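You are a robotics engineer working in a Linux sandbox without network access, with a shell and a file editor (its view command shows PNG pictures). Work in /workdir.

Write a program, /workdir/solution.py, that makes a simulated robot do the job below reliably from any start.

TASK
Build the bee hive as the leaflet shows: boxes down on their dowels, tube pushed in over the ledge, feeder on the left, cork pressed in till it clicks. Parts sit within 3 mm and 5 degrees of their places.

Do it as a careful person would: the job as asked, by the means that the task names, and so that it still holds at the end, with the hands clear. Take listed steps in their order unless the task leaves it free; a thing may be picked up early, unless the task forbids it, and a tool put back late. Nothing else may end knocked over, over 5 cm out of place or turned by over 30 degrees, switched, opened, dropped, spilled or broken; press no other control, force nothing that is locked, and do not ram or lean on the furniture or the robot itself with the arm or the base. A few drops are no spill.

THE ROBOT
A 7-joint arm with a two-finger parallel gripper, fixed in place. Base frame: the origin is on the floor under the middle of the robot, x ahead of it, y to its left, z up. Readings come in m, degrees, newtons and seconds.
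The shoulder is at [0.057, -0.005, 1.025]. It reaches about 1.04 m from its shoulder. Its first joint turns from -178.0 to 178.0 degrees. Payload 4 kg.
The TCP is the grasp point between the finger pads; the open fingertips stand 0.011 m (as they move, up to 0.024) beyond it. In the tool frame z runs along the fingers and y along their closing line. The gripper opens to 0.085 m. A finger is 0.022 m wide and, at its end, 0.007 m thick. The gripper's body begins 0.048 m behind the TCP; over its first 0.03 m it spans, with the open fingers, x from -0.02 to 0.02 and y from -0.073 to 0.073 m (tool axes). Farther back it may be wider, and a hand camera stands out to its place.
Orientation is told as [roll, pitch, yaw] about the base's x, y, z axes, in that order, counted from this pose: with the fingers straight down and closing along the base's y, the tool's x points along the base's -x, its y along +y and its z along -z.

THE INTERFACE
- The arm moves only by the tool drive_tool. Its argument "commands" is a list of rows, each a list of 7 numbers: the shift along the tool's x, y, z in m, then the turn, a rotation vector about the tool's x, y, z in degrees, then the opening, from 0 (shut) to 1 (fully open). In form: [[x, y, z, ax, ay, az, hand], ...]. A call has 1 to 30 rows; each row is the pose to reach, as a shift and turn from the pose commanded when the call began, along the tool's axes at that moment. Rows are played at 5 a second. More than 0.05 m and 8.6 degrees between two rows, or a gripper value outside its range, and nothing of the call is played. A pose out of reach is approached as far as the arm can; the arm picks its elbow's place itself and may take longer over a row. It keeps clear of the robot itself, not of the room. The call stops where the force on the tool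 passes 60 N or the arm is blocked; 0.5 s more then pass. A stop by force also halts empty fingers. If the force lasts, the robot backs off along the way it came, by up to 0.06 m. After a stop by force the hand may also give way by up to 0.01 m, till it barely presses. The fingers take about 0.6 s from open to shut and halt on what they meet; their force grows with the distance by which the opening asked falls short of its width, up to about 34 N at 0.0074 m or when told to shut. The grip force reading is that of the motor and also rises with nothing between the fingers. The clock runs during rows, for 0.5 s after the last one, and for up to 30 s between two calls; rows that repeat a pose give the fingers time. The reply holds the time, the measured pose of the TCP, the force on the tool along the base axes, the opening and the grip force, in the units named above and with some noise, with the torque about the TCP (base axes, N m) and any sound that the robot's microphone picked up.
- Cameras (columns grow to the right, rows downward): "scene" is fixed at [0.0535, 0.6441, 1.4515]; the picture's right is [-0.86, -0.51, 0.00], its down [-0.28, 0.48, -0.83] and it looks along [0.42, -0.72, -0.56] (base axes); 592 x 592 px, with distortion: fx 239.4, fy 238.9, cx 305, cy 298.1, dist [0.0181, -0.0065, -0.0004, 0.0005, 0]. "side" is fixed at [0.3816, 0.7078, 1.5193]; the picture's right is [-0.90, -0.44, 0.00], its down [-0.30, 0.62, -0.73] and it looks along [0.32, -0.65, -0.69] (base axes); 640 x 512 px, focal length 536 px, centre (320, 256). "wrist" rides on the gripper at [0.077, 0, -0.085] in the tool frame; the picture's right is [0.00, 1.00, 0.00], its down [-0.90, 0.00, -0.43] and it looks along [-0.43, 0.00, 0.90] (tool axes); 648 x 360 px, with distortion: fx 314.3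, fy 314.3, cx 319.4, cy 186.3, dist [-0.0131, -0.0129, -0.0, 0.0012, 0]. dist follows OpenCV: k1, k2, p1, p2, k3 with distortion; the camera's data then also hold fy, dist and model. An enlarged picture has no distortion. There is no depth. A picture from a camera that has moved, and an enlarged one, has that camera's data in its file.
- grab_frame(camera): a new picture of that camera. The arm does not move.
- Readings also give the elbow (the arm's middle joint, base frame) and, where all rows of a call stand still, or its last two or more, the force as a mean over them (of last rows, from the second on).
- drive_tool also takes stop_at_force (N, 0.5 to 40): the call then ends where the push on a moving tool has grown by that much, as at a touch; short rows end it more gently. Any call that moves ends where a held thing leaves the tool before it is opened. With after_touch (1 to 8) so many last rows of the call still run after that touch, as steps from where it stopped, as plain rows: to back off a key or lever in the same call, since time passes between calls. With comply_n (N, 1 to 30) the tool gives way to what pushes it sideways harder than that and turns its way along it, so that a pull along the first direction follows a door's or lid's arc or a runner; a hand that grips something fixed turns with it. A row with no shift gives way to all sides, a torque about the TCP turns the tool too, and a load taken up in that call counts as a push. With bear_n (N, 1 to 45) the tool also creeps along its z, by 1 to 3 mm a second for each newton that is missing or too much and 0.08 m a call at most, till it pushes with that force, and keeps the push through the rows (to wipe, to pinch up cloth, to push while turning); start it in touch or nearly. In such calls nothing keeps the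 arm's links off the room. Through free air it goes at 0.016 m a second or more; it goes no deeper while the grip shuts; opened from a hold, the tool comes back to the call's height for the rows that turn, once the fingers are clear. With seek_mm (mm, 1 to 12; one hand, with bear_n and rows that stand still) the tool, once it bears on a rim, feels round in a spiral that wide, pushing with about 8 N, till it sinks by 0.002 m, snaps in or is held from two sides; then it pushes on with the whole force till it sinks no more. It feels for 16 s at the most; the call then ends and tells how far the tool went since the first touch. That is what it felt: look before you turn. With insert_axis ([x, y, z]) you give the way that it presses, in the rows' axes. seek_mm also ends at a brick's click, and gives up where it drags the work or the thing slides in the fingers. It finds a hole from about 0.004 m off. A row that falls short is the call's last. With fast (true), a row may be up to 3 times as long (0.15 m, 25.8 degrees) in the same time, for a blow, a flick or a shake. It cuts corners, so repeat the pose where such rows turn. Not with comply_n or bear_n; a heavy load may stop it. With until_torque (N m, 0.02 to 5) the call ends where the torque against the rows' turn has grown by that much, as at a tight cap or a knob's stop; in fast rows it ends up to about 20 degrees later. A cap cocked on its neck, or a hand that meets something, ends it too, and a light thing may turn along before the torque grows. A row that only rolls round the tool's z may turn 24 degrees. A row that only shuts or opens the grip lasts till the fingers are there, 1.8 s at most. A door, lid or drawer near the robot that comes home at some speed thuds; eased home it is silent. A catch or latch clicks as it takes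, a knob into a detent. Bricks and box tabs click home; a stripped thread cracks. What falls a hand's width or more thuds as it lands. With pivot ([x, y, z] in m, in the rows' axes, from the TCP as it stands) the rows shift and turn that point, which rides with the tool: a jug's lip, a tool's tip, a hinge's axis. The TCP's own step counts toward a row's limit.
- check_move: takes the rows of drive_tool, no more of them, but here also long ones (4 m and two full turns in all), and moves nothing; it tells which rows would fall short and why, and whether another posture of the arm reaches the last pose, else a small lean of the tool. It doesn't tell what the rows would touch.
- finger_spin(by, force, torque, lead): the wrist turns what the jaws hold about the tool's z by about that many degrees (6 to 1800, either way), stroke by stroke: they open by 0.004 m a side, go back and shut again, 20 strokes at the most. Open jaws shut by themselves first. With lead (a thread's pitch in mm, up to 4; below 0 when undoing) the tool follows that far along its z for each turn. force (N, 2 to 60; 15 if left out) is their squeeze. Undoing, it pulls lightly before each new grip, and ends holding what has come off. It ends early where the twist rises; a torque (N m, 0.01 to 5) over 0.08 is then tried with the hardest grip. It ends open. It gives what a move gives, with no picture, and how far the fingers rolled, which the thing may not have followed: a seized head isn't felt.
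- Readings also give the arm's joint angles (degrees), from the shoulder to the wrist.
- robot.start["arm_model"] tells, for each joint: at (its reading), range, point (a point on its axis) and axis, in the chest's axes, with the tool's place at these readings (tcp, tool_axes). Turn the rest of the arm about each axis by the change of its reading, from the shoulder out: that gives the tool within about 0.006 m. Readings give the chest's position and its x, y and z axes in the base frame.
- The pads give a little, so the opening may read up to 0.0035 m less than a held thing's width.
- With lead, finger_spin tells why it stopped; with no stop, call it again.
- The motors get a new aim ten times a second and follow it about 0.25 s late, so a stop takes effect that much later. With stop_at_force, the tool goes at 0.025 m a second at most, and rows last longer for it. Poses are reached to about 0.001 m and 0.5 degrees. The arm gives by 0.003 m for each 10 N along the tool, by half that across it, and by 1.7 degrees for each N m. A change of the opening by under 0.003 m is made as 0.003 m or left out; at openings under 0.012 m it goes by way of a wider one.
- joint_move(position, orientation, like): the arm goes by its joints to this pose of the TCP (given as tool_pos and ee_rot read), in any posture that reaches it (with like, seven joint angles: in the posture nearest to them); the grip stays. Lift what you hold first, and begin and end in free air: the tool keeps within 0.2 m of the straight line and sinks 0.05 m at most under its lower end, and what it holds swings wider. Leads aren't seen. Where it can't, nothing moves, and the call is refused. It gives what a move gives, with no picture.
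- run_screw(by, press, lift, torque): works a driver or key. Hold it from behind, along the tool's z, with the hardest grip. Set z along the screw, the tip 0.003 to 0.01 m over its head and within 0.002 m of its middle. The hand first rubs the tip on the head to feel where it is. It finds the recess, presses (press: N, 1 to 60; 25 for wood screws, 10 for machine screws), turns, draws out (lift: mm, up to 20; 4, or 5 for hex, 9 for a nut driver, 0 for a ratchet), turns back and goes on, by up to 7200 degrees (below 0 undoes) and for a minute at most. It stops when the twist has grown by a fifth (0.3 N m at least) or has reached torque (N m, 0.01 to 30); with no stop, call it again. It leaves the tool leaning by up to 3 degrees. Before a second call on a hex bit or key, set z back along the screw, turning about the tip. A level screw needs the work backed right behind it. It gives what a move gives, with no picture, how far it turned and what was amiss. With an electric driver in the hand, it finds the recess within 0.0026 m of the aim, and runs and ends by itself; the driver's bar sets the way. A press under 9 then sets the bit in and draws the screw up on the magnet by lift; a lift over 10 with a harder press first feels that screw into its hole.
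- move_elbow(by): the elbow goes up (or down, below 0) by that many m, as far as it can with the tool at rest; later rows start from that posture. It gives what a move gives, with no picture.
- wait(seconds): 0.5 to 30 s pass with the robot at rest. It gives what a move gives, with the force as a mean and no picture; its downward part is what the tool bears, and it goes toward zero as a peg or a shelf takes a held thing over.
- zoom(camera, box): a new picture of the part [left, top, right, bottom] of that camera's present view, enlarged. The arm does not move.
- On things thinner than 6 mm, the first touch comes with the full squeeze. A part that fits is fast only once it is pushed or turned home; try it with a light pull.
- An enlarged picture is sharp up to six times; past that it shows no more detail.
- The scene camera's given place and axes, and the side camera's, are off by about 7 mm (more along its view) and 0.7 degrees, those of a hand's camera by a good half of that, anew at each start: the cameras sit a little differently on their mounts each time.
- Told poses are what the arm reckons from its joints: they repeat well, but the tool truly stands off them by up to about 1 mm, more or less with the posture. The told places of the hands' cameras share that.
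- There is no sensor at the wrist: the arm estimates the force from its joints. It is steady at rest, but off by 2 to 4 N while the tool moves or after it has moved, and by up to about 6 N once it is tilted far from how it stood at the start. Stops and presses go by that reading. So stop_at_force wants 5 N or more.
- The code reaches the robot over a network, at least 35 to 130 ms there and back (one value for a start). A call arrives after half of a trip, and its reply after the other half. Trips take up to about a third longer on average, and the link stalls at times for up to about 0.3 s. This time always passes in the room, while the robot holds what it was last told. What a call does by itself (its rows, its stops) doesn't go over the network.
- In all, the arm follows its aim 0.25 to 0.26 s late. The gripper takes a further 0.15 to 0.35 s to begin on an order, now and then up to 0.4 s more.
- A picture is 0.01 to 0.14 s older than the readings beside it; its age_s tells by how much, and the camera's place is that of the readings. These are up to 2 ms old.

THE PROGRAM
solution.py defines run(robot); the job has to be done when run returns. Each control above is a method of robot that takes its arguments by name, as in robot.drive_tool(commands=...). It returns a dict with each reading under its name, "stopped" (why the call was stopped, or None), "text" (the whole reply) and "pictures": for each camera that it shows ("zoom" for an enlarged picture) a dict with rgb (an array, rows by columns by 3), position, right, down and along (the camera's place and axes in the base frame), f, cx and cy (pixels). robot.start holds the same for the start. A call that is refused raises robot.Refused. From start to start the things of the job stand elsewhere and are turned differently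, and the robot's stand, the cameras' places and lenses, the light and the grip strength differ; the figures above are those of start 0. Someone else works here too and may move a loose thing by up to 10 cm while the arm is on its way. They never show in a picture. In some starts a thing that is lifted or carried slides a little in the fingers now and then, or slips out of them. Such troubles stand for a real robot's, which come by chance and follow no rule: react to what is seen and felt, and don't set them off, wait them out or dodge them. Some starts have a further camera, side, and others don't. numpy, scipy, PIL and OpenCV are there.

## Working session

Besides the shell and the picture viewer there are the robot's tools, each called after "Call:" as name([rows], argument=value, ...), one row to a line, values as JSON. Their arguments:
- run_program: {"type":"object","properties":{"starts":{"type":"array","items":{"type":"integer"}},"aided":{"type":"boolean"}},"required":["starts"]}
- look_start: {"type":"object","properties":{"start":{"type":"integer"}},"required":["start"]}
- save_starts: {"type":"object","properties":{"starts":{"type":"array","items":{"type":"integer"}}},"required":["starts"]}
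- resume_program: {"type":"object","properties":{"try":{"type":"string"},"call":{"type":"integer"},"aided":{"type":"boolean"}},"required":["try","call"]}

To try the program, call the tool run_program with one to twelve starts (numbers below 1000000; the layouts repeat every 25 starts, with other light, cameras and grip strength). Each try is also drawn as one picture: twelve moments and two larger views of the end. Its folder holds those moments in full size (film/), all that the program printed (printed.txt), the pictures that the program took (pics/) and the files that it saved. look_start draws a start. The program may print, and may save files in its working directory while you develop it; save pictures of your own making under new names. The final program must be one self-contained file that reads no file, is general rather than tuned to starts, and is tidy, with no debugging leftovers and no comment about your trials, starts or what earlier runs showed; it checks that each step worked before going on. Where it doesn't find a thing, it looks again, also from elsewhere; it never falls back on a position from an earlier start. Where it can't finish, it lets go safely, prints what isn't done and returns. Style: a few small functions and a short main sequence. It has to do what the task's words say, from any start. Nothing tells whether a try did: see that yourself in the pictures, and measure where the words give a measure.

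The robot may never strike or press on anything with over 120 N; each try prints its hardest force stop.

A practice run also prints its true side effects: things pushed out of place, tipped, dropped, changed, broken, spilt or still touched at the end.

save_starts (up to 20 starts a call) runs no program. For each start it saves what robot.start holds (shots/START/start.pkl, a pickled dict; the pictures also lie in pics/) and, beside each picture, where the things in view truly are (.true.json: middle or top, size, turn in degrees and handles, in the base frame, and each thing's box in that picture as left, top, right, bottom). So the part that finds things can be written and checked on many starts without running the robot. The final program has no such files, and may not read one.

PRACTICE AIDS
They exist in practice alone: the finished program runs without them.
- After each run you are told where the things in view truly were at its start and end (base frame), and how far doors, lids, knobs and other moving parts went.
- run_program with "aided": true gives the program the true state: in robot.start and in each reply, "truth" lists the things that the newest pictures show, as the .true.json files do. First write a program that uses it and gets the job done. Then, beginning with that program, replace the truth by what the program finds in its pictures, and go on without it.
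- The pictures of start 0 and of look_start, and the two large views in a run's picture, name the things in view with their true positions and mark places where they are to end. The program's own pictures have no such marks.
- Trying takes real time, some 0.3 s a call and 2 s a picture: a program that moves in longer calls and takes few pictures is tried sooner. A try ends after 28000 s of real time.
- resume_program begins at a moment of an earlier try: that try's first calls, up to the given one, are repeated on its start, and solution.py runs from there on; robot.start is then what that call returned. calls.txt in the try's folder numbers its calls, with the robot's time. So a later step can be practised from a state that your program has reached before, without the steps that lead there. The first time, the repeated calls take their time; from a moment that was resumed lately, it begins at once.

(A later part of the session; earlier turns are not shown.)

Call:
run_program(starts=[224,225,226,227,228,229,230,231,232,233,234,235])

```text
start 224: the program ran to its end; ended at 647 s after 315 calls; force stops 0; side effects: none; picture: runs/055_start224/film.png
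truly, at the start (base frame, m): blue nest box middle [0.632, 0.199, 0.77], turned -8.0 degrees; green brood box middle [0.802, 0.192, 0.77], turned -179.0 degrees; yellow honey box middle [0.627, -0.205, 0.763], turned -104.0 degrees; yellow honey box middle [0.89, -0.127, 0.763], turned -80.0 degrees; red hive lid middle [0.626, -0.429, 0.759], turned -53.0 degrees; syrup feeder middle [0.809, 0.352, 0.77], turned 151.0 degrees; bamboo entrance tube middle [0.546, 0.325, 0.75], turned -92.0 degrees; cork middle [0.612, 0.341, 0.755], turned 45.0 degrees; feeder block middle [0.72, 0.33, 0.751], turned -90.0 degrees
truly, at the end (base frame, m): blue nest box middle [0.67, -0.01, 0.8], turned -90.0 degrees; green brood box middle [0.67, -0.009, 0.85], turned 90.0 degrees; yellow honey box middle [0.671, -0.01, 0.928], turned -90.0 degrees; yellow honey box middle [0.67, -0.01, 0.893], turned -90.0 degrees; red hive lid middle [0.67, -0.01, 0.959], turned -90.0 degrees; syrup feeder middle [0.671, 0.026, 0.974], turned 61.0 degrees; bamboo entrance tube middle [0.6, -0.01, 0.795], turned 66.0 degrees; cork middle [0.671, -0.046, 0.963], turned -64.0 degrees
entrance tube: it has been moved
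entrance tube: it is not where it was
lower honey box: the arm stopped short (stopped in row 4: the held thing left the tool; the commanded pose is now the measured one)
The hive is built.

start 225: the program ran to its end; ended at 595 s after 275 calls; force stops 0; side effects: none; picture: runs/055_start225/film.png
truly, at the start (base frame, m): blue nest box middle [0.596, 0.2, 0.77], turned 6.0 degrees; green brood box middle [0.793, 0.2, 0.77], turned 106.0 degrees; yellow honey box middle [0.616, -0.23, 0.763], turned 23.0 degrees; yellow honey box middle [0.908, -0.071, 0.763], turned -13.0 degrees; red hive lid middle [0.601, -0.442, 0.759], turned -73.0 degrees; syrup feeder middle [0.754, 0.426, 0.77], turned -166.0 degrees; bamboo entrance tube middle [0.535, 0.337, 0.75], turned -60.0 degrees; cork middle [0.617, 0.361, 0.755], turned -57.0 degrees
truly, at the end (base frame, m): blue nest box middle [0.67, -0.01, 0.8], turned -90.0 degrees; green brood box middle [0.67, -0.01, 0.85], turned 90.0 degrees; yellow honey box middle [0.67, -0.01, 0.928], turned 90.0 degrees; yellow honey box middle [0.67, -0.01, 0.893], turned -90.0 degrees; red hive lid middle [0.67, -0.011, 0.959], turned -90.0 degrees; syrup feeder middle [0.671, 0.025, 0.974], turned 147.0 degrees; bamboo entrance tube middle [0.599, -0.011, 0.795], turned -88.0 degrees; cork middle [0.67, -0.047, 0.963], turned -146.0 degrees
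The hive is built.

start 226: the program ran to its end; ended at 595 s after 274 calls; force stops 0; side effects: none; picture: runs/055_start226/film.png
truly, at the start (base frame, m): blue nest box middle [0.628, 0.206, 0.77], turned 92.0 degrees; green brood box middle [0.861, 0.221, 0.77], turned -136.0 degrees; yellow honey box middle [0.631, -0.13, 0.763], turned 2.0 degrees; yellow honey box middle [0.876, -0.119, 0.763], turned -12.0 degrees; red hive lid middle [0.649, -0.344, 0.759], turned 175.0 degrees; syrup feeder middle [0.607, 0.47, 0.77], turned 48.0 degrees; bamboo entrance tube middle [0.633, 0.396, 0.75], turned -71.0 degrees; cork middle [0.701, 0.343, 0.755], turned -133.0 degrees
truly, at the end (base frame, m): blue nest box middle [0.72, 0.04, 0.8], turned -90.0 degrees; green brood box middle [0.72, 0.04, 0.85], turned -90.0 degrees; yellow honey box middle [0.72, 0.04, 0.928], turned -90.0 degrees; yellow honey box middle [0.719, 0.04, 0.893], turned -90.0 degrees; red hive lid middle [0.72, 0.04, 0.959], turned -90.0 degrees; syrup feeder middle [0.721, 0.077, 0.974], turned 50.0 degrees; bamboo entrance tube middle [0.649, 0.04, 0.795], turned -87.0 degrees; cork middle [0.72, 0.004, 0.963], turned -110.0 degrees
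The hive is built.

start 227: the program ran to its end; ended at 589 s after 281 calls; force stops 0; side effects: none; picture: runs/055_start227/film.png
truly, at the start (base frame, m): blue nest box middle [0.522, 0.223, 0.77], turned -92.0 degrees; green brood box middle [0.709, 0.208, 0.77], turned -86.0 degrees; yellow honey box middle [0.534, -0.199, 0.763], turned -83.0 degrees; yellow honey box middle [0.804, -0.171, 0.763], turned -140.0 degrees; red hive lid middle [0.604, -0.384, 0.759], turned -178.0 degrees; syrup feeder middle [0.784, 0.342, 0.77], turned 57.0 degrees; bamboo entrance tube middle [0.564, 0.343, 0.75], turned -105.0 degrees; cork middle [0.646, 0.445, 0.755], turned -118.0 degrees
truly, at the end (base frame, m): blue nest box middle [0.621, -0.01, 0.8], turned -90.0 degrees; green brood box middle [0.62, -0.01, 0.85], turned -90.0 degrees; yellow honey box middle [0.62, -0.009, 0.928], turned -90.0 degrees; yellow honey box middle [0.62, -0.01, 0.893], turned -90.0 degrees; red hive lid middle [0.621, -0.009, 0.959], turned -90.0 degrees; syrup feeder middle [0.621, 0.027, 0.974], turned -33.0 degrees; bamboo entrance tube middle [0.55, -0.01, 0.795], turned -88.0 degrees; cork middle [0.621, -0.045, 0.963], turned -93.0 degrees
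nest box: it has been moved
The hive is built.

start 228: the program ran to its end; ended at 570 s after 271 calls; force stops 0; side effects: none; picture: runs/055_start228/film.png
truly, at the start (base frame, m): blue nest box middle [0.565, 0.238, 0.77], turned 111.0 degrees; green brood box middle [0.794, 0.245, 0.77], turned 18.0 degrees; yellow honey box middle [0.573, -0.14, 0.763], turned -1.0 degrees; yellow honey box middle [0.81, -0.135, 0.763], turned 26.0 degrees; red hive lid middle [0.644, -0.42, 0.759], turned -59.0 degrees; syrup feeder middle [0.637, 0.448, 0.77], turned 56.0 degrees; bamboo entrance tube middle [0.541, 0.391, 0.75], turned -70.0 degrees; cork middle [0.613, 0.367, 0.755], turned -81.0 degrees
truly, at the end (base frame, m): blue nest box middle [0.67, 0.04, 0.8], turned -90.0 degrees; green brood box middle [0.67, 0.04, 0.85], turned -90.0 degrees; yellow honey box middle [0.67, 0.04, 0.928], turned 90.0 degrees; yellow honey box middle [0.67, 0.04, 0.893], turned 90.0 degrees; red hive lid middle [0.67, 0.04, 0.959], turned -90.0 degrees; syrup feeder middle [0.67, 0.076, 0.974], turned 88.0 degrees; bamboo entrance tube middle [0.599, 0.041, 0.795], turned -90.0 degrees; cork middle [0.67, 0.004, 0.963], turned -52.0 degrees
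The hive is built.

start 229: the program ran to its end; ended at 607 s after 291 calls; force stops 0; side effects: none; picture: runs/055_start229/film.png
truly, at the start (base frame, m): blue nest box middle [0.578, 0.266, 0.77], turned 5.0 degrees; green brood box middle [0.765, 0.275, 0.77], turned -81.0 degrees; yellow honey box middle [0.612, -0.104, 0.763], turned -83.0 degrees; yellow honey box middle [0.845, -0.144, 0.763], turned -9.0 degrees; red hive lid middle [0.642, -0.32, 0.759], turned -159.0 degrees; syrup feeder middle [0.729, 0.532, 0.77], turned -104.0 degrees; bamboo entrance tube middle [0.556, 0.456, 0.75], turned -117.0 degrees; cork middle [0.557, 0.396, 0.755], turned 39.0 degrees
truly, at the end (base frame, m): blue nest box middle [0.67, 0.09, 0.8], turned -90.0 degrees; green brood box middle [0.67, 0.089, 0.85], turned -90.0 degrees; yellow honey box middle [0.67, 0.089, 0.928], turned -90.0 degrees; yellow honey box middle [0.67, 0.089, 0.893], turned 90.0 degrees; red hive lid middle [0.67, 0.09, 0.959], turned -90.0 degrees; syrup feeder middle [0.671, 0.126, 0.974], turned -90.0 degrees; bamboo entrance tube middle [0.599, 0.089, 0.795], turned -88.0 degrees; cork middle [0.67, 0.054, 0.963], turned 59.0 degrees
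lower honey box: it has been moved
The hive is built.

start 230: the program ran to its end; ended at 619 s after 298 calls; force stops 0; side effects: none; picture: runs/055_start230/film.png
truly, at the start (base frame, m): blue nest box middle [0.522, 0.248, 0.77], turned 104.0 degrees; green brood box middle [0.704, 0.255, 0.77], turned -81.0 degrees; yellow honey box middle [0.542, -0.155, 0.763], turned -73.0 degrees; yellow honey box middle [0.834, 0.01, 0.763], turned 75.0 degrees; red hive lid middle [0.587, -0.372, 0.759], turned 93.0 degrees; syrup feeder middle [0.67, 0.38, 0.776], turned -90.0 degrees; bamboo entrance tube middle [0.524, 0.374, 0.75], turned -122.0 degrees; cork middle [0.705, 0.454, 0.755], turned -63.0 degrees; feeder block middle [0.67, 0.38, 0.751], turned -90.0 degrees
truly, at the end (base frame, m): blue nest box middle [0.621, 0.039, 0.8], turned -90.0 degrees; green brood box middle [0.62, 0.039, 0.85], turned -90.0 degrees; yellow honey box middle [0.62, 0.04, 0.928], turned -90.0 degrees; yellow honey box middle [0.621, 0.04, 0.893], turned 90.0 degrees; red hive lid middle [0.62, 0.041, 0.959], turned -90.0 degrees; syrup feeder middle [0.62, 0.077, 0.974], turned -119.0 degrees; bamboo entrance tube middle [0.55, 0.04, 0.795], turned -88.0 degrees; cork middle [0.62, 0.005, 0.963], turned -32.0 degrees
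The hive is built.

start 231: the program ran to its end; ended at 627 s after 290 calls; force stops 0; side effects: none; picture: runs/055_start231/film.png
truly, at the start (base frame, m): blue nest box middle [0.473, 0.229, 0.77], turned -77.0 degrees; green brood box middle [0.697, 0.232, 0.77], turned -87.0 degrees; yellow honey box middle [0.484, -0.163, 0.763], turned 102.0 degrees; yellow honey box middle [0.715, -0.125, 0.763], turned -16.0 degrees; red hive lid middle [0.633, -0.374, 0.759], turned 156.0 degrees; syrup feeder middle [0.504, 0.503, 0.77], turned -176.0 degrees; bamboo entrance tube middle [0.524, 0.423, 0.75], turned -97.0 degrees; cork middle [0.464, 0.39, 0.755], turned -101.0 degrees
truly, at the end (base frame, m): blue nest box middle [0.57, 0.04, 0.8], turned -90.0 degrees; green brood box middle [0.571, 0.041, 0.85], turned -90.0 degrees; yellow honey box middle [0.57, 0.04, 0.928], turned 90.0 degrees; yellow honey box middle [0.57, 0.04, 0.893], turned -90.0 degrees; red hive lid middle [0.57, 0.04, 0.959], turned -90.0 degrees; syrup feeder middle [0.57, 0.076, 0.974], turned -147.0 degrees; bamboo entrance tube middle [0.5, 0.04, 0.795], turned -87.0 degrees; cork middle [0.57, 0.004, 0.963], turned -89.0 degrees
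upper honey box: it has been moved
The hive is built.

start 232: the program ran to its end; ended at 638 s after 305 calls; force stops 0; side effects: none; picture: runs/055_start232/film.png
truly, at the start (base frame, m): blue nest box middle [0.472, 0.306, 0.77], turned -114.0 degrees; green brood box middle [0.661, 0.273, 0.77], turned -97.0 degrees; yellow honey box middle [0.507, -0.138, 0.763], turned -81.0 degrees; yellow honey box middle [0.785, -0.029, 0.763], turned -106.0 degrees; red hive lid middle [0.502, -0.378, 0.759], turned 47.0 degrees; syrup feeder middle [0.629, 0.496, 0.77], turned 64.0 degrees; bamboo entrance tube middle [0.428, 0.462, 0.75], turned -102.0 degrees; cork middle [0.526, 0.436, 0.755], turned 163.0 degrees
truly, at the end (base frame, m): blue nest box middle [0.57, 0.09, 0.8], turned -90.0 degrees; green brood box middle [0.57, 0.091, 0.85], turned -90.0 degrees; yellow honey box middle [0.57, 0.09, 0.928], turned -90.0 degrees; yellow honey box middle [0.57, 0.09, 0.893], turned -90.0 degrees; red hive lid middle [0.57, 0.09, 0.959], turned -90.0 degrees; syrup feeder middle [0.57, 0.126, 0.974], turned 79.0 degrees; bamboo entrance tube middle [0.499, 0.09, 0.795], turned -88.0 degrees; cork middle [0.57, 0.054, 0.963], turned -172.0 degrees
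The hive is built.

start 233: the program ran to its end; ended at 692 s after 323 calls; force stops 0; side effects: none; picture: runs/055_start233/film.png
truly, at the start (base frame, m): blue nest box middle [0.515, 0.322, 0.77], turned -84.0 degrees; green brood box middle [0.774, 0.268, 0.77], turned 45.0 degrees; yellow honey box middle [0.57, -0.125, 0.763], turned 77.0 degrees; yellow honey box middle [0.851, 0.027, 0.763], turned 71.0 degrees; red hive lid middle [0.697, -0.329, 0.759], turned 48.0 degrees; syrup feeder middle [0.754, 0.484, 0.77], turned -60.0 degrees; bamboo entrance tube middle [0.524, 0.431, 0.75], turned -93.0 degrees; cork middle [0.476, 0.53, 0.755], turned 78.0 degrees; feeder block middle [0.67, 0.43, 0.751], turned -90.0 degrees
truly, at the end (base frame, m): blue nest box middle [0.62, 0.089, 0.8], turned -90.0 degrees; green brood box middle [0.62, 0.089, 0.85], turned 90.0 degrees; yellow honey box middle [0.62, 0.089, 0.928], turned 90.0 degrees; yellow honey box middle [0.62, 0.089, 0.893], turned 90.0 degrees; red hive lid middle [0.62, 0.089, 0.959], turned -90.0 degrees; syrup feeder middle [0.62, 0.126, 0.974], turned -45.0 degrees; bamboo entrance tube middle [0.55, 0.089, 0.795], turned -88.0 degrees; cork middle [0.62, 0.053, 0.963], turned 93.0 degrees
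lid: the fingers have missed it
lid: it is not where it was
The hive is built.

start 234: the program ran to its end; ended at 672 s after 313 calls; force stops 0; side effects: none; picture: runs/055_start234/film.png
truly, at the start (base frame, m): blue nest box middle [0.463, 0.307, 0.77], turned -1.0 degrees; green brood box middle [0.666, 0.26, 0.77], turned -104.0 degrees; yellow honey box middle [0.539, -0.175, 0.763], turned -92.0 degrees; yellow honey box middle [0.784, -0.032, 0.763], turned -129.0 degrees; red hive lid middle [0.572, -0.399, 0.759], turned 134.0 degrees; syrup feeder middle [0.705, 0.402, 0.757], turned -151.0 degrees; bamboo entrance tube middle [0.428, 0.455, 0.75], turned -80.0 degrees; cork middle [0.527, 0.462, 0.755], turned 111.0 degrees; feeder block middle [0.61, 0.451, 0.751], turned -55.0 degrees
truly, at the end (base frame, m): blue nest box middle [0.57, 0.09, 0.8], turned -90.0 degrees; green brood box middle [0.57, 0.09, 0.85], turned -90.0 degrees; yellow honey box middle [0.57, 0.089, 0.928], turned -90.0 degrees; yellow honey box middle [0.57, 0.09, 0.893], turned -90.0 degrees; red hive lid middle [0.571, 0.09, 0.959], turned -90.0 degrees; syrup feeder middle [0.571, 0.126, 0.974], turned 172.0 degrees; bamboo entrance tube middle [0.5, 0.089, 0.795], turned -89.0 degrees; cork middle [0.57, 0.054, 0.963], turned 125.0 degrees
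The hive is built.

start 235: the program ran to its end; ended at 623 s after 298 calls; force stops 0; side effects: none; picture: runs/055_start235/film.png
truly, at the start (base frame, m): blue nest box middle [0.529, 0.316, 0.77], turned 82.0 degrees; green brood box middle [0.706, 0.347, 0.77], turned -90.0 degrees; yellow honey box middle [0.561, -0.071, 0.763], turned -163.0 degrees; yellow honey box middle [0.769, 0.02, 0.763], turned 159.0 degrees; red hive lid middle [0.657, -0.361, 0.759], turned -38.0 degrees; syrup feeder middle [0.722, 0.56, 0.77], turned 12.0 degrees; bamboo entrance tube middle [0.48, 0.459, 0.75], turned -104.0 degrees; cork middle [0.61, 0.517, 0.755], turned -102.0 degrees
truly, at the end (base frame, m): blue nest box middle [0.62, 0.14, 0.8], turned -90.0 degrees; green brood box middle [0.62, 0.14, 0.85], turned -90.0 degrees; yellow honey box middle [0.62, 0.14, 0.928], turned -90.0 degrees; yellow honey box middle [0.62, 0.14, 0.893], turned -90.0 degrees; red hive lid middle [0.62, 0.14, 0.959], turned -90.0 degrees; syrup feeder middle [0.62, 0.177, 0.974], turned 26.0 degrees; bamboo entrance tube middle [0.549, 0.14, 0.795], turned -89.0 degrees; cork middle [0.62, 0.104, 0.963], turned -64.0 degrees
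nest box: it has been moved
The hive is built.
```

View /workdir/runs/055_start233/film.png

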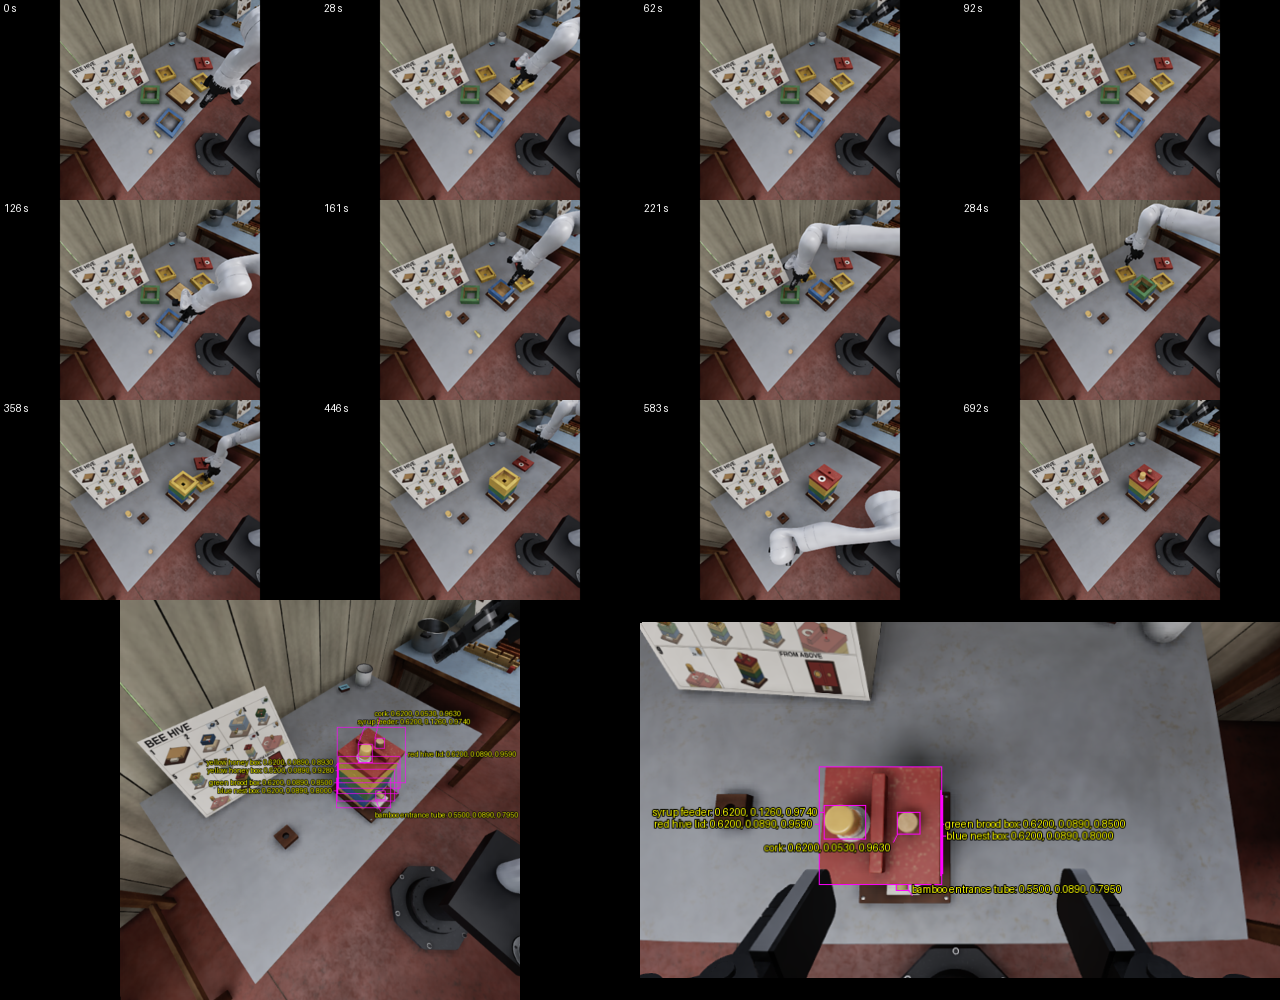

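```bash
cd /workdir && cat runs/055_start233/calls.txt | cut -c1-200 | sed -n 195,260p
```

```text
195 427.8 s drive_tool
196 429.1 s drive_tool
197 429.2 s zoom
198 431.9 s drive_tool
199 432.0 s zoom
200 436.3 s drive_tool
201 437.9 s drive_tool
202 439.5 s drive_tool
203 440.9 s drive_tool
204 445.9 s drive_tool
205 447.1 s drive_tool
206 449.3 s drive_tool
207 449.4 s zoom
208 460.2 s zoom
209 462.9 s drive_tool
210 464.6 s drive_tool
211 465.8 s drive_tool
212 467.0 s drive_tool
213 467.1 s zoom
214 470.1 s drive_tool
215 471.3 s drive_tool
216 472.9 s drive_tool
217 474.5 s drive_tool
218 476.1 s drive_tool
219 477.7 s drive_tool
220 478.9 s drive_tool
221 480.7 s drive_tool
222 480.8 s zoom
223 497.3 s drive_tool
224 498.5 s drive_tool
225 498.6 s zoom
226 499.0 s zoom
227 506.8 s drive_tool
228 508.0 s drive_tool
229 508.1 s zoom
230 520.2 s zoom
231 523.0 s drive_tool
232 524.9 s drive_tool
233 526.2 s drive_tool
234 527.5 s drive_tool
235 527.6 s zoom
236 530.6 s drive_tool
237 531.8 s drive_tool
238 533.4 s drive_tool
239 534.8 s drive_tool
240 536.9 s drive_tool
241 538.9 s drive_tool
242 540.9 s drive_tool
243 542.1 s drive_tool
244 542.2 s zoom
245 545.1 s drive_tool
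246 545.2 s zoom
247 551.7 s drive_tool
248 553.2 s drive_tool
249 554.7 s drive_tool
250 556.3 s drive_tool
251 557.5 s drive_tool
252 559.5 s drive_tool
253 559.6 s zoom
254 564.6 s drive_tool
255 566.5 s drive_tool
256 566.6 s zoom
257 568.3 s zoom
258 574.2 s drive_tool
259 577.5 s drive_tool
260 578.7 s drive_tool
```

Call:
run_program(starts=[236,237,238,239,240,241,242,243,244,245,246,247])

```text
start 236: the program ran to its end; ended at 558 s after 293 calls; force stops 0; side effects: none; picture: runs/056_start236/film.png
truly, at the start (base frame, m): blue nest box middle [0.53, 0.258, 0.77], turned -91.0 degrees; green brood box middle [0.788, 0.187, 0.77], turned -65.0 degrees; yellow honey box middle [0.539, -0.176, 0.763], turned -176.0 degrees; yellow honey box middle [0.86, -0.123, 0.763], turned 119.0 degrees; red hive lid middle [0.589, -0.397, 0.759], turned -94.0 degrees; syrup feeder middle [0.638, 0.324, 0.77], turned 104.0 degrees; bamboo entrance tube middle [0.535, 0.361, 0.75], turned -85.0 degrees; cork middle [0.634, 0.471, 0.755], turned 157.0 degrees; feeder block middle [0.67, 0.38, 0.751], turned -90.0 degrees
truly, at the end (base frame, m): blue nest box middle [0.62, 0.04, 0.8], turned -90.0 degrees; green brood box middle [0.62, 0.039, 0.85], turned 90.0 degrees; yellow honey box middle [0.62, 0.039, 0.928], turned -90.0 degrees; yellow honey box middle [0.62, 0.039, 0.893], turned 90.0 degrees; red hive lid middle [0.621, 0.04, 0.959], turned -90.0 degrees; syrup feeder middle [0.621, 0.075, 0.974], turned 172.0 degrees; bamboo entrance tube middle [0.55, 0.039, 0.795], turned -88.0 degrees; cork middle [0.621, 0.004, 0.963], turned 161.0 degrees
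feeder: the arm stopped short (stopped in row 5: the held thing left the tool; the commanded pose is now the measured one)
The hive is built.

start 237: the program ran to its end; ended at 677 s after 324 calls; force stops 0; side effects: none; picture: runs/056_start237/film.png
truly, at the start (base frame, m): blue nest box middle [0.493, 0.332, 0.77], turned -102.0 degrees; green brood box middle [0.736, 0.271, 0.77], turned 139.0 degrees; yellow honey box middle [0.533, -0.115, 0.763], turned -95.0 degrees; yellow honey box middle [0.741, 0.051, 0.763], turned 157.0 degrees; red hive lid middle [0.668, -0.29, 0.759], turned 96.0 degrees; syrup feeder middle [0.701, 0.483, 0.77], turned 170.0 degrees; bamboo entrance tube middle [0.534, 0.527, 0.75], turned -69.0 degrees; cork middle [0.46, 0.449, 0.755], turned -111.0 degrees
truly, at the end (base frame, m): blue nest box middle [0.57, 0.14, 0.8], turned -90.0 degrees; green brood box middle [0.571, 0.14, 0.85], turned -90.0 degrees; yellow honey box middle [0.57, 0.14, 0.928], turned -90.0 degrees; yellow honey box middle [0.57, 0.14, 0.893], turned -90.0 degrees; red hive lid middle [0.57, 0.14, 0.959], turned -90.0 degrees; syrup feeder middle [0.57, 0.176, 0.974], turned -145.0 degrees; bamboo entrance tube middle [0.5, 0.141, 0.795], turned -89.0 degrees; cork middle [0.57, 0.104, 0.963], turned -92.0 degrees
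entrance tube: it has been moved
entrance tube: it is not where it was
The hive is built.

start 238: the program ran to its end; ended at 570 s after 282 calls; force stops 0; side effects: none; picture: runs/056_start238/film.png
truly, at the start (base frame, m): blue nest box middle [0.489, 0.13, 0.77], turned -87.0 degrees; green brood box middle [0.683, 0.122, 0.77], turned 79.0 degrees; yellow honey box middle [0.509, -0.269, 0.763], turned -28.0 degrees; yellow honey box middle [0.77, -0.19, 0.763], turned -83.0 degrees; red hive lid middle [0.625, -0.492, 0.759], turned -121.0 degrees; syrup feeder middle [0.559, 0.389, 0.77], turned 96.0 degrees; bamboo entrance tube middle [0.449, 0.291, 0.75], turned -72.0 degrees; cork middle [0.512, 0.299, 0.755], turned -155.0 degrees; feeder block middle [0.62, 0.28, 0.751], turned -90.0 degrees
truly, at the end (base frame, m): blue nest box middle [0.57, -0.06, 0.8], turned -90.0 degrees; green brood box middle [0.57, -0.061, 0.85], turned 90.0 degrees; yellow honey box middle [0.57, -0.061, 0.928], turned -90.0 degrees; yellow honey box middle [0.57, -0.061, 0.893], turned -90.0 degrees; red hive lid middle [0.57, -0.06, 0.959], turned -90.0 degrees; syrup feeder middle [0.57, -0.025, 0.974], turned -21.0 degrees; bamboo entrance tube middle [0.499, -0.06, 0.795], turned -89.0 degrees; cork middle [0.57, -0.096, 0.963], turned 119.0 degrees
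The hive is built.

start 239: the program ran to its end; ended at 579 s after 282 calls; force stops 0; side effects: none; picture: runs/056_start239/film.png
truly, at the start (base frame, m): blue nest box middle [0.471, 0.216, 0.77], turned -91.0 degrees; green brood box middle [0.746, 0.129, 0.77], turned -93.0 degrees; yellow honey box middle [0.464, -0.2, 0.763], turned -93.0 degrees; yellow honey box middle [0.694, -0.157, 0.763], turned 178.0 degrees; red hive lid middle [0.629, -0.443, 0.759], turned 98.0 degrees; syrup feeder middle [0.543, 0.357, 0.77], turned -3.0 degrees; bamboo entrance tube middle [0.482, 0.429, 0.75], turned -120.0 degrees; cork middle [0.611, 0.504, 0.755], turned 152.0 degrees
truly, at the end (base frame, m): blue nest box middle [0.57, 0.04, 0.8], turned -90.0 degrees; green brood box middle [0.57, 0.04, 0.85], turned -90.0 degrees; yellow honey box middle [0.57, 0.04, 0.928], turned -90.0 degrees; yellow honey box middle [0.57, 0.04, 0.893], turned -90.0 degrees; red hive lid middle [0.57, 0.039, 0.959], turned -90.0 degrees; syrup feeder middle [0.571, 0.076, 0.974], turned 30.0 degrees; bamboo entrance tube middle [0.499, 0.04, 0.795], turned -87.0 degrees; cork middle [0.57, 0.003, 0.963], turned 173.0 degrees
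The hive is built.

start 240: the program ran to its end; ended at 539 s after 273 calls; force stops 0; side effects: none; picture: runs/056_start240/film.png
truly, at the start (base frame, m): blue nest box middle [0.527, 0.225, 0.77], turned -100.0 degrees; green brood box middle [0.708, 0.242, 0.77], turned -81.0 degrees; yellow honey box middle [0.532, -0.174, 0.763], turned 39.0 degrees; yellow honey box middle [0.778, -0.142, 0.763], turned 20.0 degrees; red hive lid middle [0.595, -0.407, 0.759], turned 170.0 degrees; syrup feeder middle [0.718, 0.481, 0.77], turned -47.0 degrees; bamboo entrance tube middle [0.525, 0.367, 0.75], turned -96.0 degrees; cork middle [0.592, 0.419, 0.755], turned -93.0 degrees
truly, at the end (base frame, m): blue nest box middle [0.62, 0.04, 0.8], turned -90.0 degrees; green brood box middle [0.619, 0.04, 0.85], turned -90.0 degrees; yellow honey box middle [0.619, 0.04, 0.928], turned 90.0 degrees; yellow honey box middle [0.619, 0.04, 0.893], turned 90.0 degrees; red hive lid middle [0.619, 0.04, 0.959], turned -90.0 degrees; syrup feeder middle [0.619, 0.077, 0.974], turned -122.0 degrees; bamboo entrance tube middle [0.549, 0.039, 0.795], turned -86.0 degrees; cork middle [0.619, 0.004, 0.963], turned -77.0 degrees
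The hive is built.

start 241: the program ran to its end; ended at 607 s after 288 calls; force stops 0; side effects: none; picture: runs/056_start241/film.png
truly, at the start (base frame, m): blue nest box middle [0.481, 0.245, 0.77], turned 175.0 degrees; green brood box middle [0.73, 0.198, 0.77], turned -166.0 degrees; yellow honey box middle [0.502, -0.153, 0.763], turned -8.0 degrees; yellow honey box middle [0.702, -0.118, 0.763], turned 20.0 degrees; red hive lid middle [0.556, -0.371, 0.759], turned 138.0 degrees; syrup feeder middle [0.612, 0.462, 0.77], turned -132.0 degrees; bamboo entrance tube middle [0.439, 0.417, 0.75], turned -111.0 degrees; cork middle [0.542, 0.41, 0.755], turned -155.0 degrees
truly, at the end (base frame, m): blue nest box middle [0.57, 0.04, 0.8], turned -90.0 degrees; green brood box middle [0.57, 0.04, 0.85], turned 90.0 degrees; yellow honey box middle [0.57, 0.04, 0.928], turned 90.0 degrees; yellow honey box middle [0.57, 0.039, 0.893], turned 90.0 degrees; red hive lid middle [0.57, 0.04, 0.959], turned -90.0 degrees; syrup feeder middle [0.57, 0.077, 0.974], turned -131.0 degrees; bamboo entrance tube middle [0.499, 0.04, 0.795], turned -90.0 degrees; cork middle [0.57, 0.004, 0.963], turned -136.0 degrees
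lid: the fingers have missed it
The hive is built.

start 242: the program ran to its end; ended at 533 s after 278 calls; force stops 0; side effects: none; picture: runs/056_start242/film.png
truly, at the start (base frame, m): blue nest box middle [0.522, 0.146, 0.77], turned -80.0 degrees; green brood box middle [0.69, 0.148, 0.77], turned 179.0 degrees; yellow honey box middle [0.548, -0.245, 0.763], turned 170.0 degrees; yellow honey box middle [0.796, -0.217, 0.763], turned 123.0 degrees; red hive lid middle [0.631, -0.531, 0.759], turned 149.0 degrees; syrup feeder middle [0.6, 0.385, 0.77], turned -28.0 degrees; bamboo entrance tube middle [0.504, 0.314, 0.75], turned -64.0 degrees; cork middle [0.581, 0.287, 0.755], turned -147.0 degrees; feeder block middle [0.67, 0.28, 0.751], turned -90.0 degrees
truly, at the end (base frame, m): blue nest box middle [0.619, -0.06, 0.8], turned -90.0 degrees; green brood box middle [0.619, -0.059, 0.85], turned 90.0 degrees; yellow honey box middle [0.62, -0.06, 0.928], turned -90.0 degrees; yellow honey box middle [0.619, -0.06, 0.893], turned 90.0 degrees; red hive lid middle [0.62, -0.06, 0.959], turned -90.0 degrees; syrup feeder middle [0.621, -0.024, 0.974], turned -135.0 degrees; bamboo entrance tube middle [0.549, -0.06, 0.795], turned -87.0 degrees; cork middle [0.62, -0.096, 0.963], turned 124.0 degrees
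The hive is built.

start 243: the program ran to its end; ended at 607 s after 309 calls; force stops 0; side effects: none; picture: runs/056_start243/film.png
truly, at the start (base frame, m): blue nest box middle [0.524, 0.271, 0.77], turned -94.0 degrees; green brood box middle [0.716, 0.289, 0.77], turned -101.0 degrees; yellow honey box middle [0.572, -0.111, 0.763], turned -80.0 degrees; yellow honey box middle [0.856, -0.045, 0.763], turned -61.0 degrees; red hive lid middle [0.6, -0.313, 0.759], turned 77.0 degrees; syrup feeder middle [0.763, 0.44, 0.77], turned 44.0 degrees; bamboo entrance tube middle [0.517, 0.479, 0.75], turned -73.0 degrees; cork middle [0.604, 0.393, 0.755], turned -99.0 degrees; feeder block middle [0.67, 0.43, 0.751], turned -90.0 degrees
truly, at the end (base frame, m): blue nest box middle [0.62, 0.09, 0.8], turned -90.0 degrees; green brood box middle [0.619, 0.09, 0.85], turned -90.0 degrees; yellow honey box middle [0.619, 0.09, 0.928], turned -90.0 degrees; yellow honey box middle [0.619, 0.09, 0.893], turned -90.0 degrees; red hive lid middle [0.619, 0.089, 0.959], turned -90.0 degrees; syrup feeder middle [0.618, 0.125, 0.974], turned 58.0 degrees; bamboo entrance tube middle [0.549, 0.09, 0.795], turned -89.0 degrees; cork middle [0.619, 0.053, 0.963], turned -71.0 degrees
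The hive is built.

start 244: the program ran to its end; ended at 602 s after 307 calls; force stops 0; side effects: none; picture: runs/056_start244/film.png
truly, at the start (base frame, m): blue nest box middle [0.601, 0.255, 0.77], turned 93.0 degrees; green brood box middle [0.799, 0.224, 0.77], turned 114.0 degrees; yellow honey box middle [0.591, -0.174, 0.763], turned -98.0 degrees; yellow honey box middle [0.796, -0.184, 0.763], turned -73.0 degrees; red hive lid middle [0.659, -0.396, 0.759], turned 11.0 degrees; syrup feeder middle [0.78, 0.468, 0.77], turned 167.0 degrees; bamboo entrance tube middle [0.535, 0.404, 0.75], turned -80.0 degrees; cork middle [0.601, 0.416, 0.755], turned -155.0 degrees
truly, at the end (base frame, m): blue nest box middle [0.67, 0.04, 0.8], turned -90.0 degrees; green brood box middle [0.67, 0.04, 0.85], turned 90.0 degrees; yellow honey box middle [0.67, 0.04, 0.928], turned -90.0 degrees; yellow honey box middle [0.671, 0.04, 0.893], turned -90.0 degrees; red hive lid middle [0.671, 0.04, 0.959], turned -90.0 degrees; syrup feeder middle [0.672, 0.076, 0.974], turned 90.0 degrees; bamboo entrance tube middle [0.599, 0.039, 0.795], turned -87.0 degrees; cork middle [0.671, 0.004, 0.963], turned -132.0 degrees
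upper honey box: it has been moved
upper honey box: it is not where it was
lid: the arm stopped short (stopped in row 6: the held thing left the tool; the commanded pose is now the measured one)
The hive is built.

start 245: the program ran to its end; ended at 669 s after 338 calls; force stops 0; side effects: none; picture: runs/056_start245/film.png
truly, at the start (base frame, m): blue nest box middle [0.602, 0.293, 0.77], turned -89.0 degrees; green brood box middle [0.791, 0.291, 0.77], turned 168.0 degrees; yellow honey box middle [0.584, -0.122, 0.763], turned -101.0 degrees; yellow honey box middle [0.913, -0.057, 0.763], turned 66.0 degrees; red hive lid middle [0.607, -0.342, 0.759], turned -84.0 degrees; syrup feeder middle [0.629, 0.461, 0.757], turned 89.0 degrees; bamboo entrance tube middle [0.532, 0.458, 0.75], turned -109.0 degrees; cork middle [0.589, 0.405, 0.755], turned -14.0 degrees
truly, at the end (base frame, m): blue nest box middle [0.67, 0.089, 0.8], turned -90.0 degrees; green brood box middle [0.669, 0.089, 0.85], turned -90.0 degrees; yellow honey box middle [0.67, 0.09, 0.928], turned -90.0 degrees; yellow honey box middle [0.67, 0.09, 0.893], turned 90.0 degrees; red hive lid middle [0.67, 0.09, 0.959], turned -90.0 degrees; syrup feeder middle [0.67, 0.126, 0.974], turned -156.0 degrees; bamboo entrance tube middle [0.599, 0.089, 0.795], turned -85.0 degrees; cork middle [0.67, 0.054, 0.963], turned 9.0 degrees
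entrance tube: it has been moved
entrance tube: it is not where it was
entrance tube: the arm stopped short (stopped in row 10: the held thing left the tool; the commanded pose is now the measured one)
brood box: the arm stopped short (stopped in row 1: the held thing left the tool; the commanded pose is now the measured one)
The hive is built.

start 246: the program ran to its end; ended at 552 s after 274 calls; force stops 0; side effects: none; picture: runs/056_start246/film.png
truly, at the start (base frame, m): blue nest box middle [0.474, 0.201, 0.77], turned -85.0 degrees; green brood box middle [0.715, 0.153, 0.77], turned 46.0 degrees; yellow honey box middle [0.509, -0.205, 0.763], turned -72.0 degrees; yellow honey box middle [0.789, -0.143, 0.763], turned -45.0 degrees; red hive lid middle [0.558, -0.416, 0.759], turned 88.0 degrees; syrup feeder middle [0.526, 0.32, 0.77], turned 105.0 degrees; bamboo entrance tube middle [0.428, 0.373, 0.75], turned -71.0 degrees; cork middle [0.613, 0.47, 0.755], turned 100.0 degrees
truly, at the end (base frame, m): blue nest box middle [0.571, -0.011, 0.8], turned -90.0 degrees; green brood box middle [0.57, -0.01, 0.85], turned -90.0 degrees; yellow honey box middle [0.57, -0.011, 0.928], turned -90.0 degrees; yellow honey box middle [0.57, -0.011, 0.893], turned -90.0 degrees; red hive lid middle [0.57, -0.01, 0.959], turned -90.0 degrees; syrup feeder middle [0.57, 0.026, 0.974], turned 148.0 degrees; bamboo entrance tube middle [0.5, -0.01, 0.795], turned -90.0 degrees; cork middle [0.57, -0.046, 0.963], turned 108.0 degrees
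The hive is built.

start 247: the program ran to its end; ended at 530 s after 270 calls; force stops 0; side effects: none; picture: runs/056_start247/film.png
truly, at the start (base frame, m): blue nest box middle [0.529, 0.318, 0.77], turned -92.0 degrees; green brood box middle [0.718, 0.32, 0.77], turned -93.0 degrees; yellow honey box middle [0.557, -0.057, 0.763], turned -97.0 degrees; yellow honey box middle [0.814, -0.047, 0.763], turned -134.0 degrees; red hive lid middle [0.682, -0.265, 0.759], turned -72.0 degrees; syrup feeder middle [0.761, 0.471, 0.77], turned 32.0 degrees; bamboo entrance tube middle [0.514, 0.43, 0.75], turned -90.0 degrees; cork middle [0.546, 0.511, 0.755], turned -41.0 degrees
truly, at the end (base frame, m): blue nest box middle [0.62, 0.14, 0.8], turned -90.0 degrees; green brood box middle [0.62, 0.141, 0.85], turned -90.0 degrees; yellow honey box middle [0.62, 0.14, 0.928], turned -90.0 degrees; yellow honey box middle [0.62, 0.14, 0.893], turned -90.0 degrees; red hive lid middle [0.621, 0.14, 0.959], turned -90.0 degrees; syrup feeder middle [0.621, 0.176, 0.974], turned 62.0 degrees; bamboo entrance tube middle [0.549, 0.14, 0.795], turned -87.0 degrees; cork middle [0.621, 0.104, 0.963], turned -35.0 degrees
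The hive is built.
```

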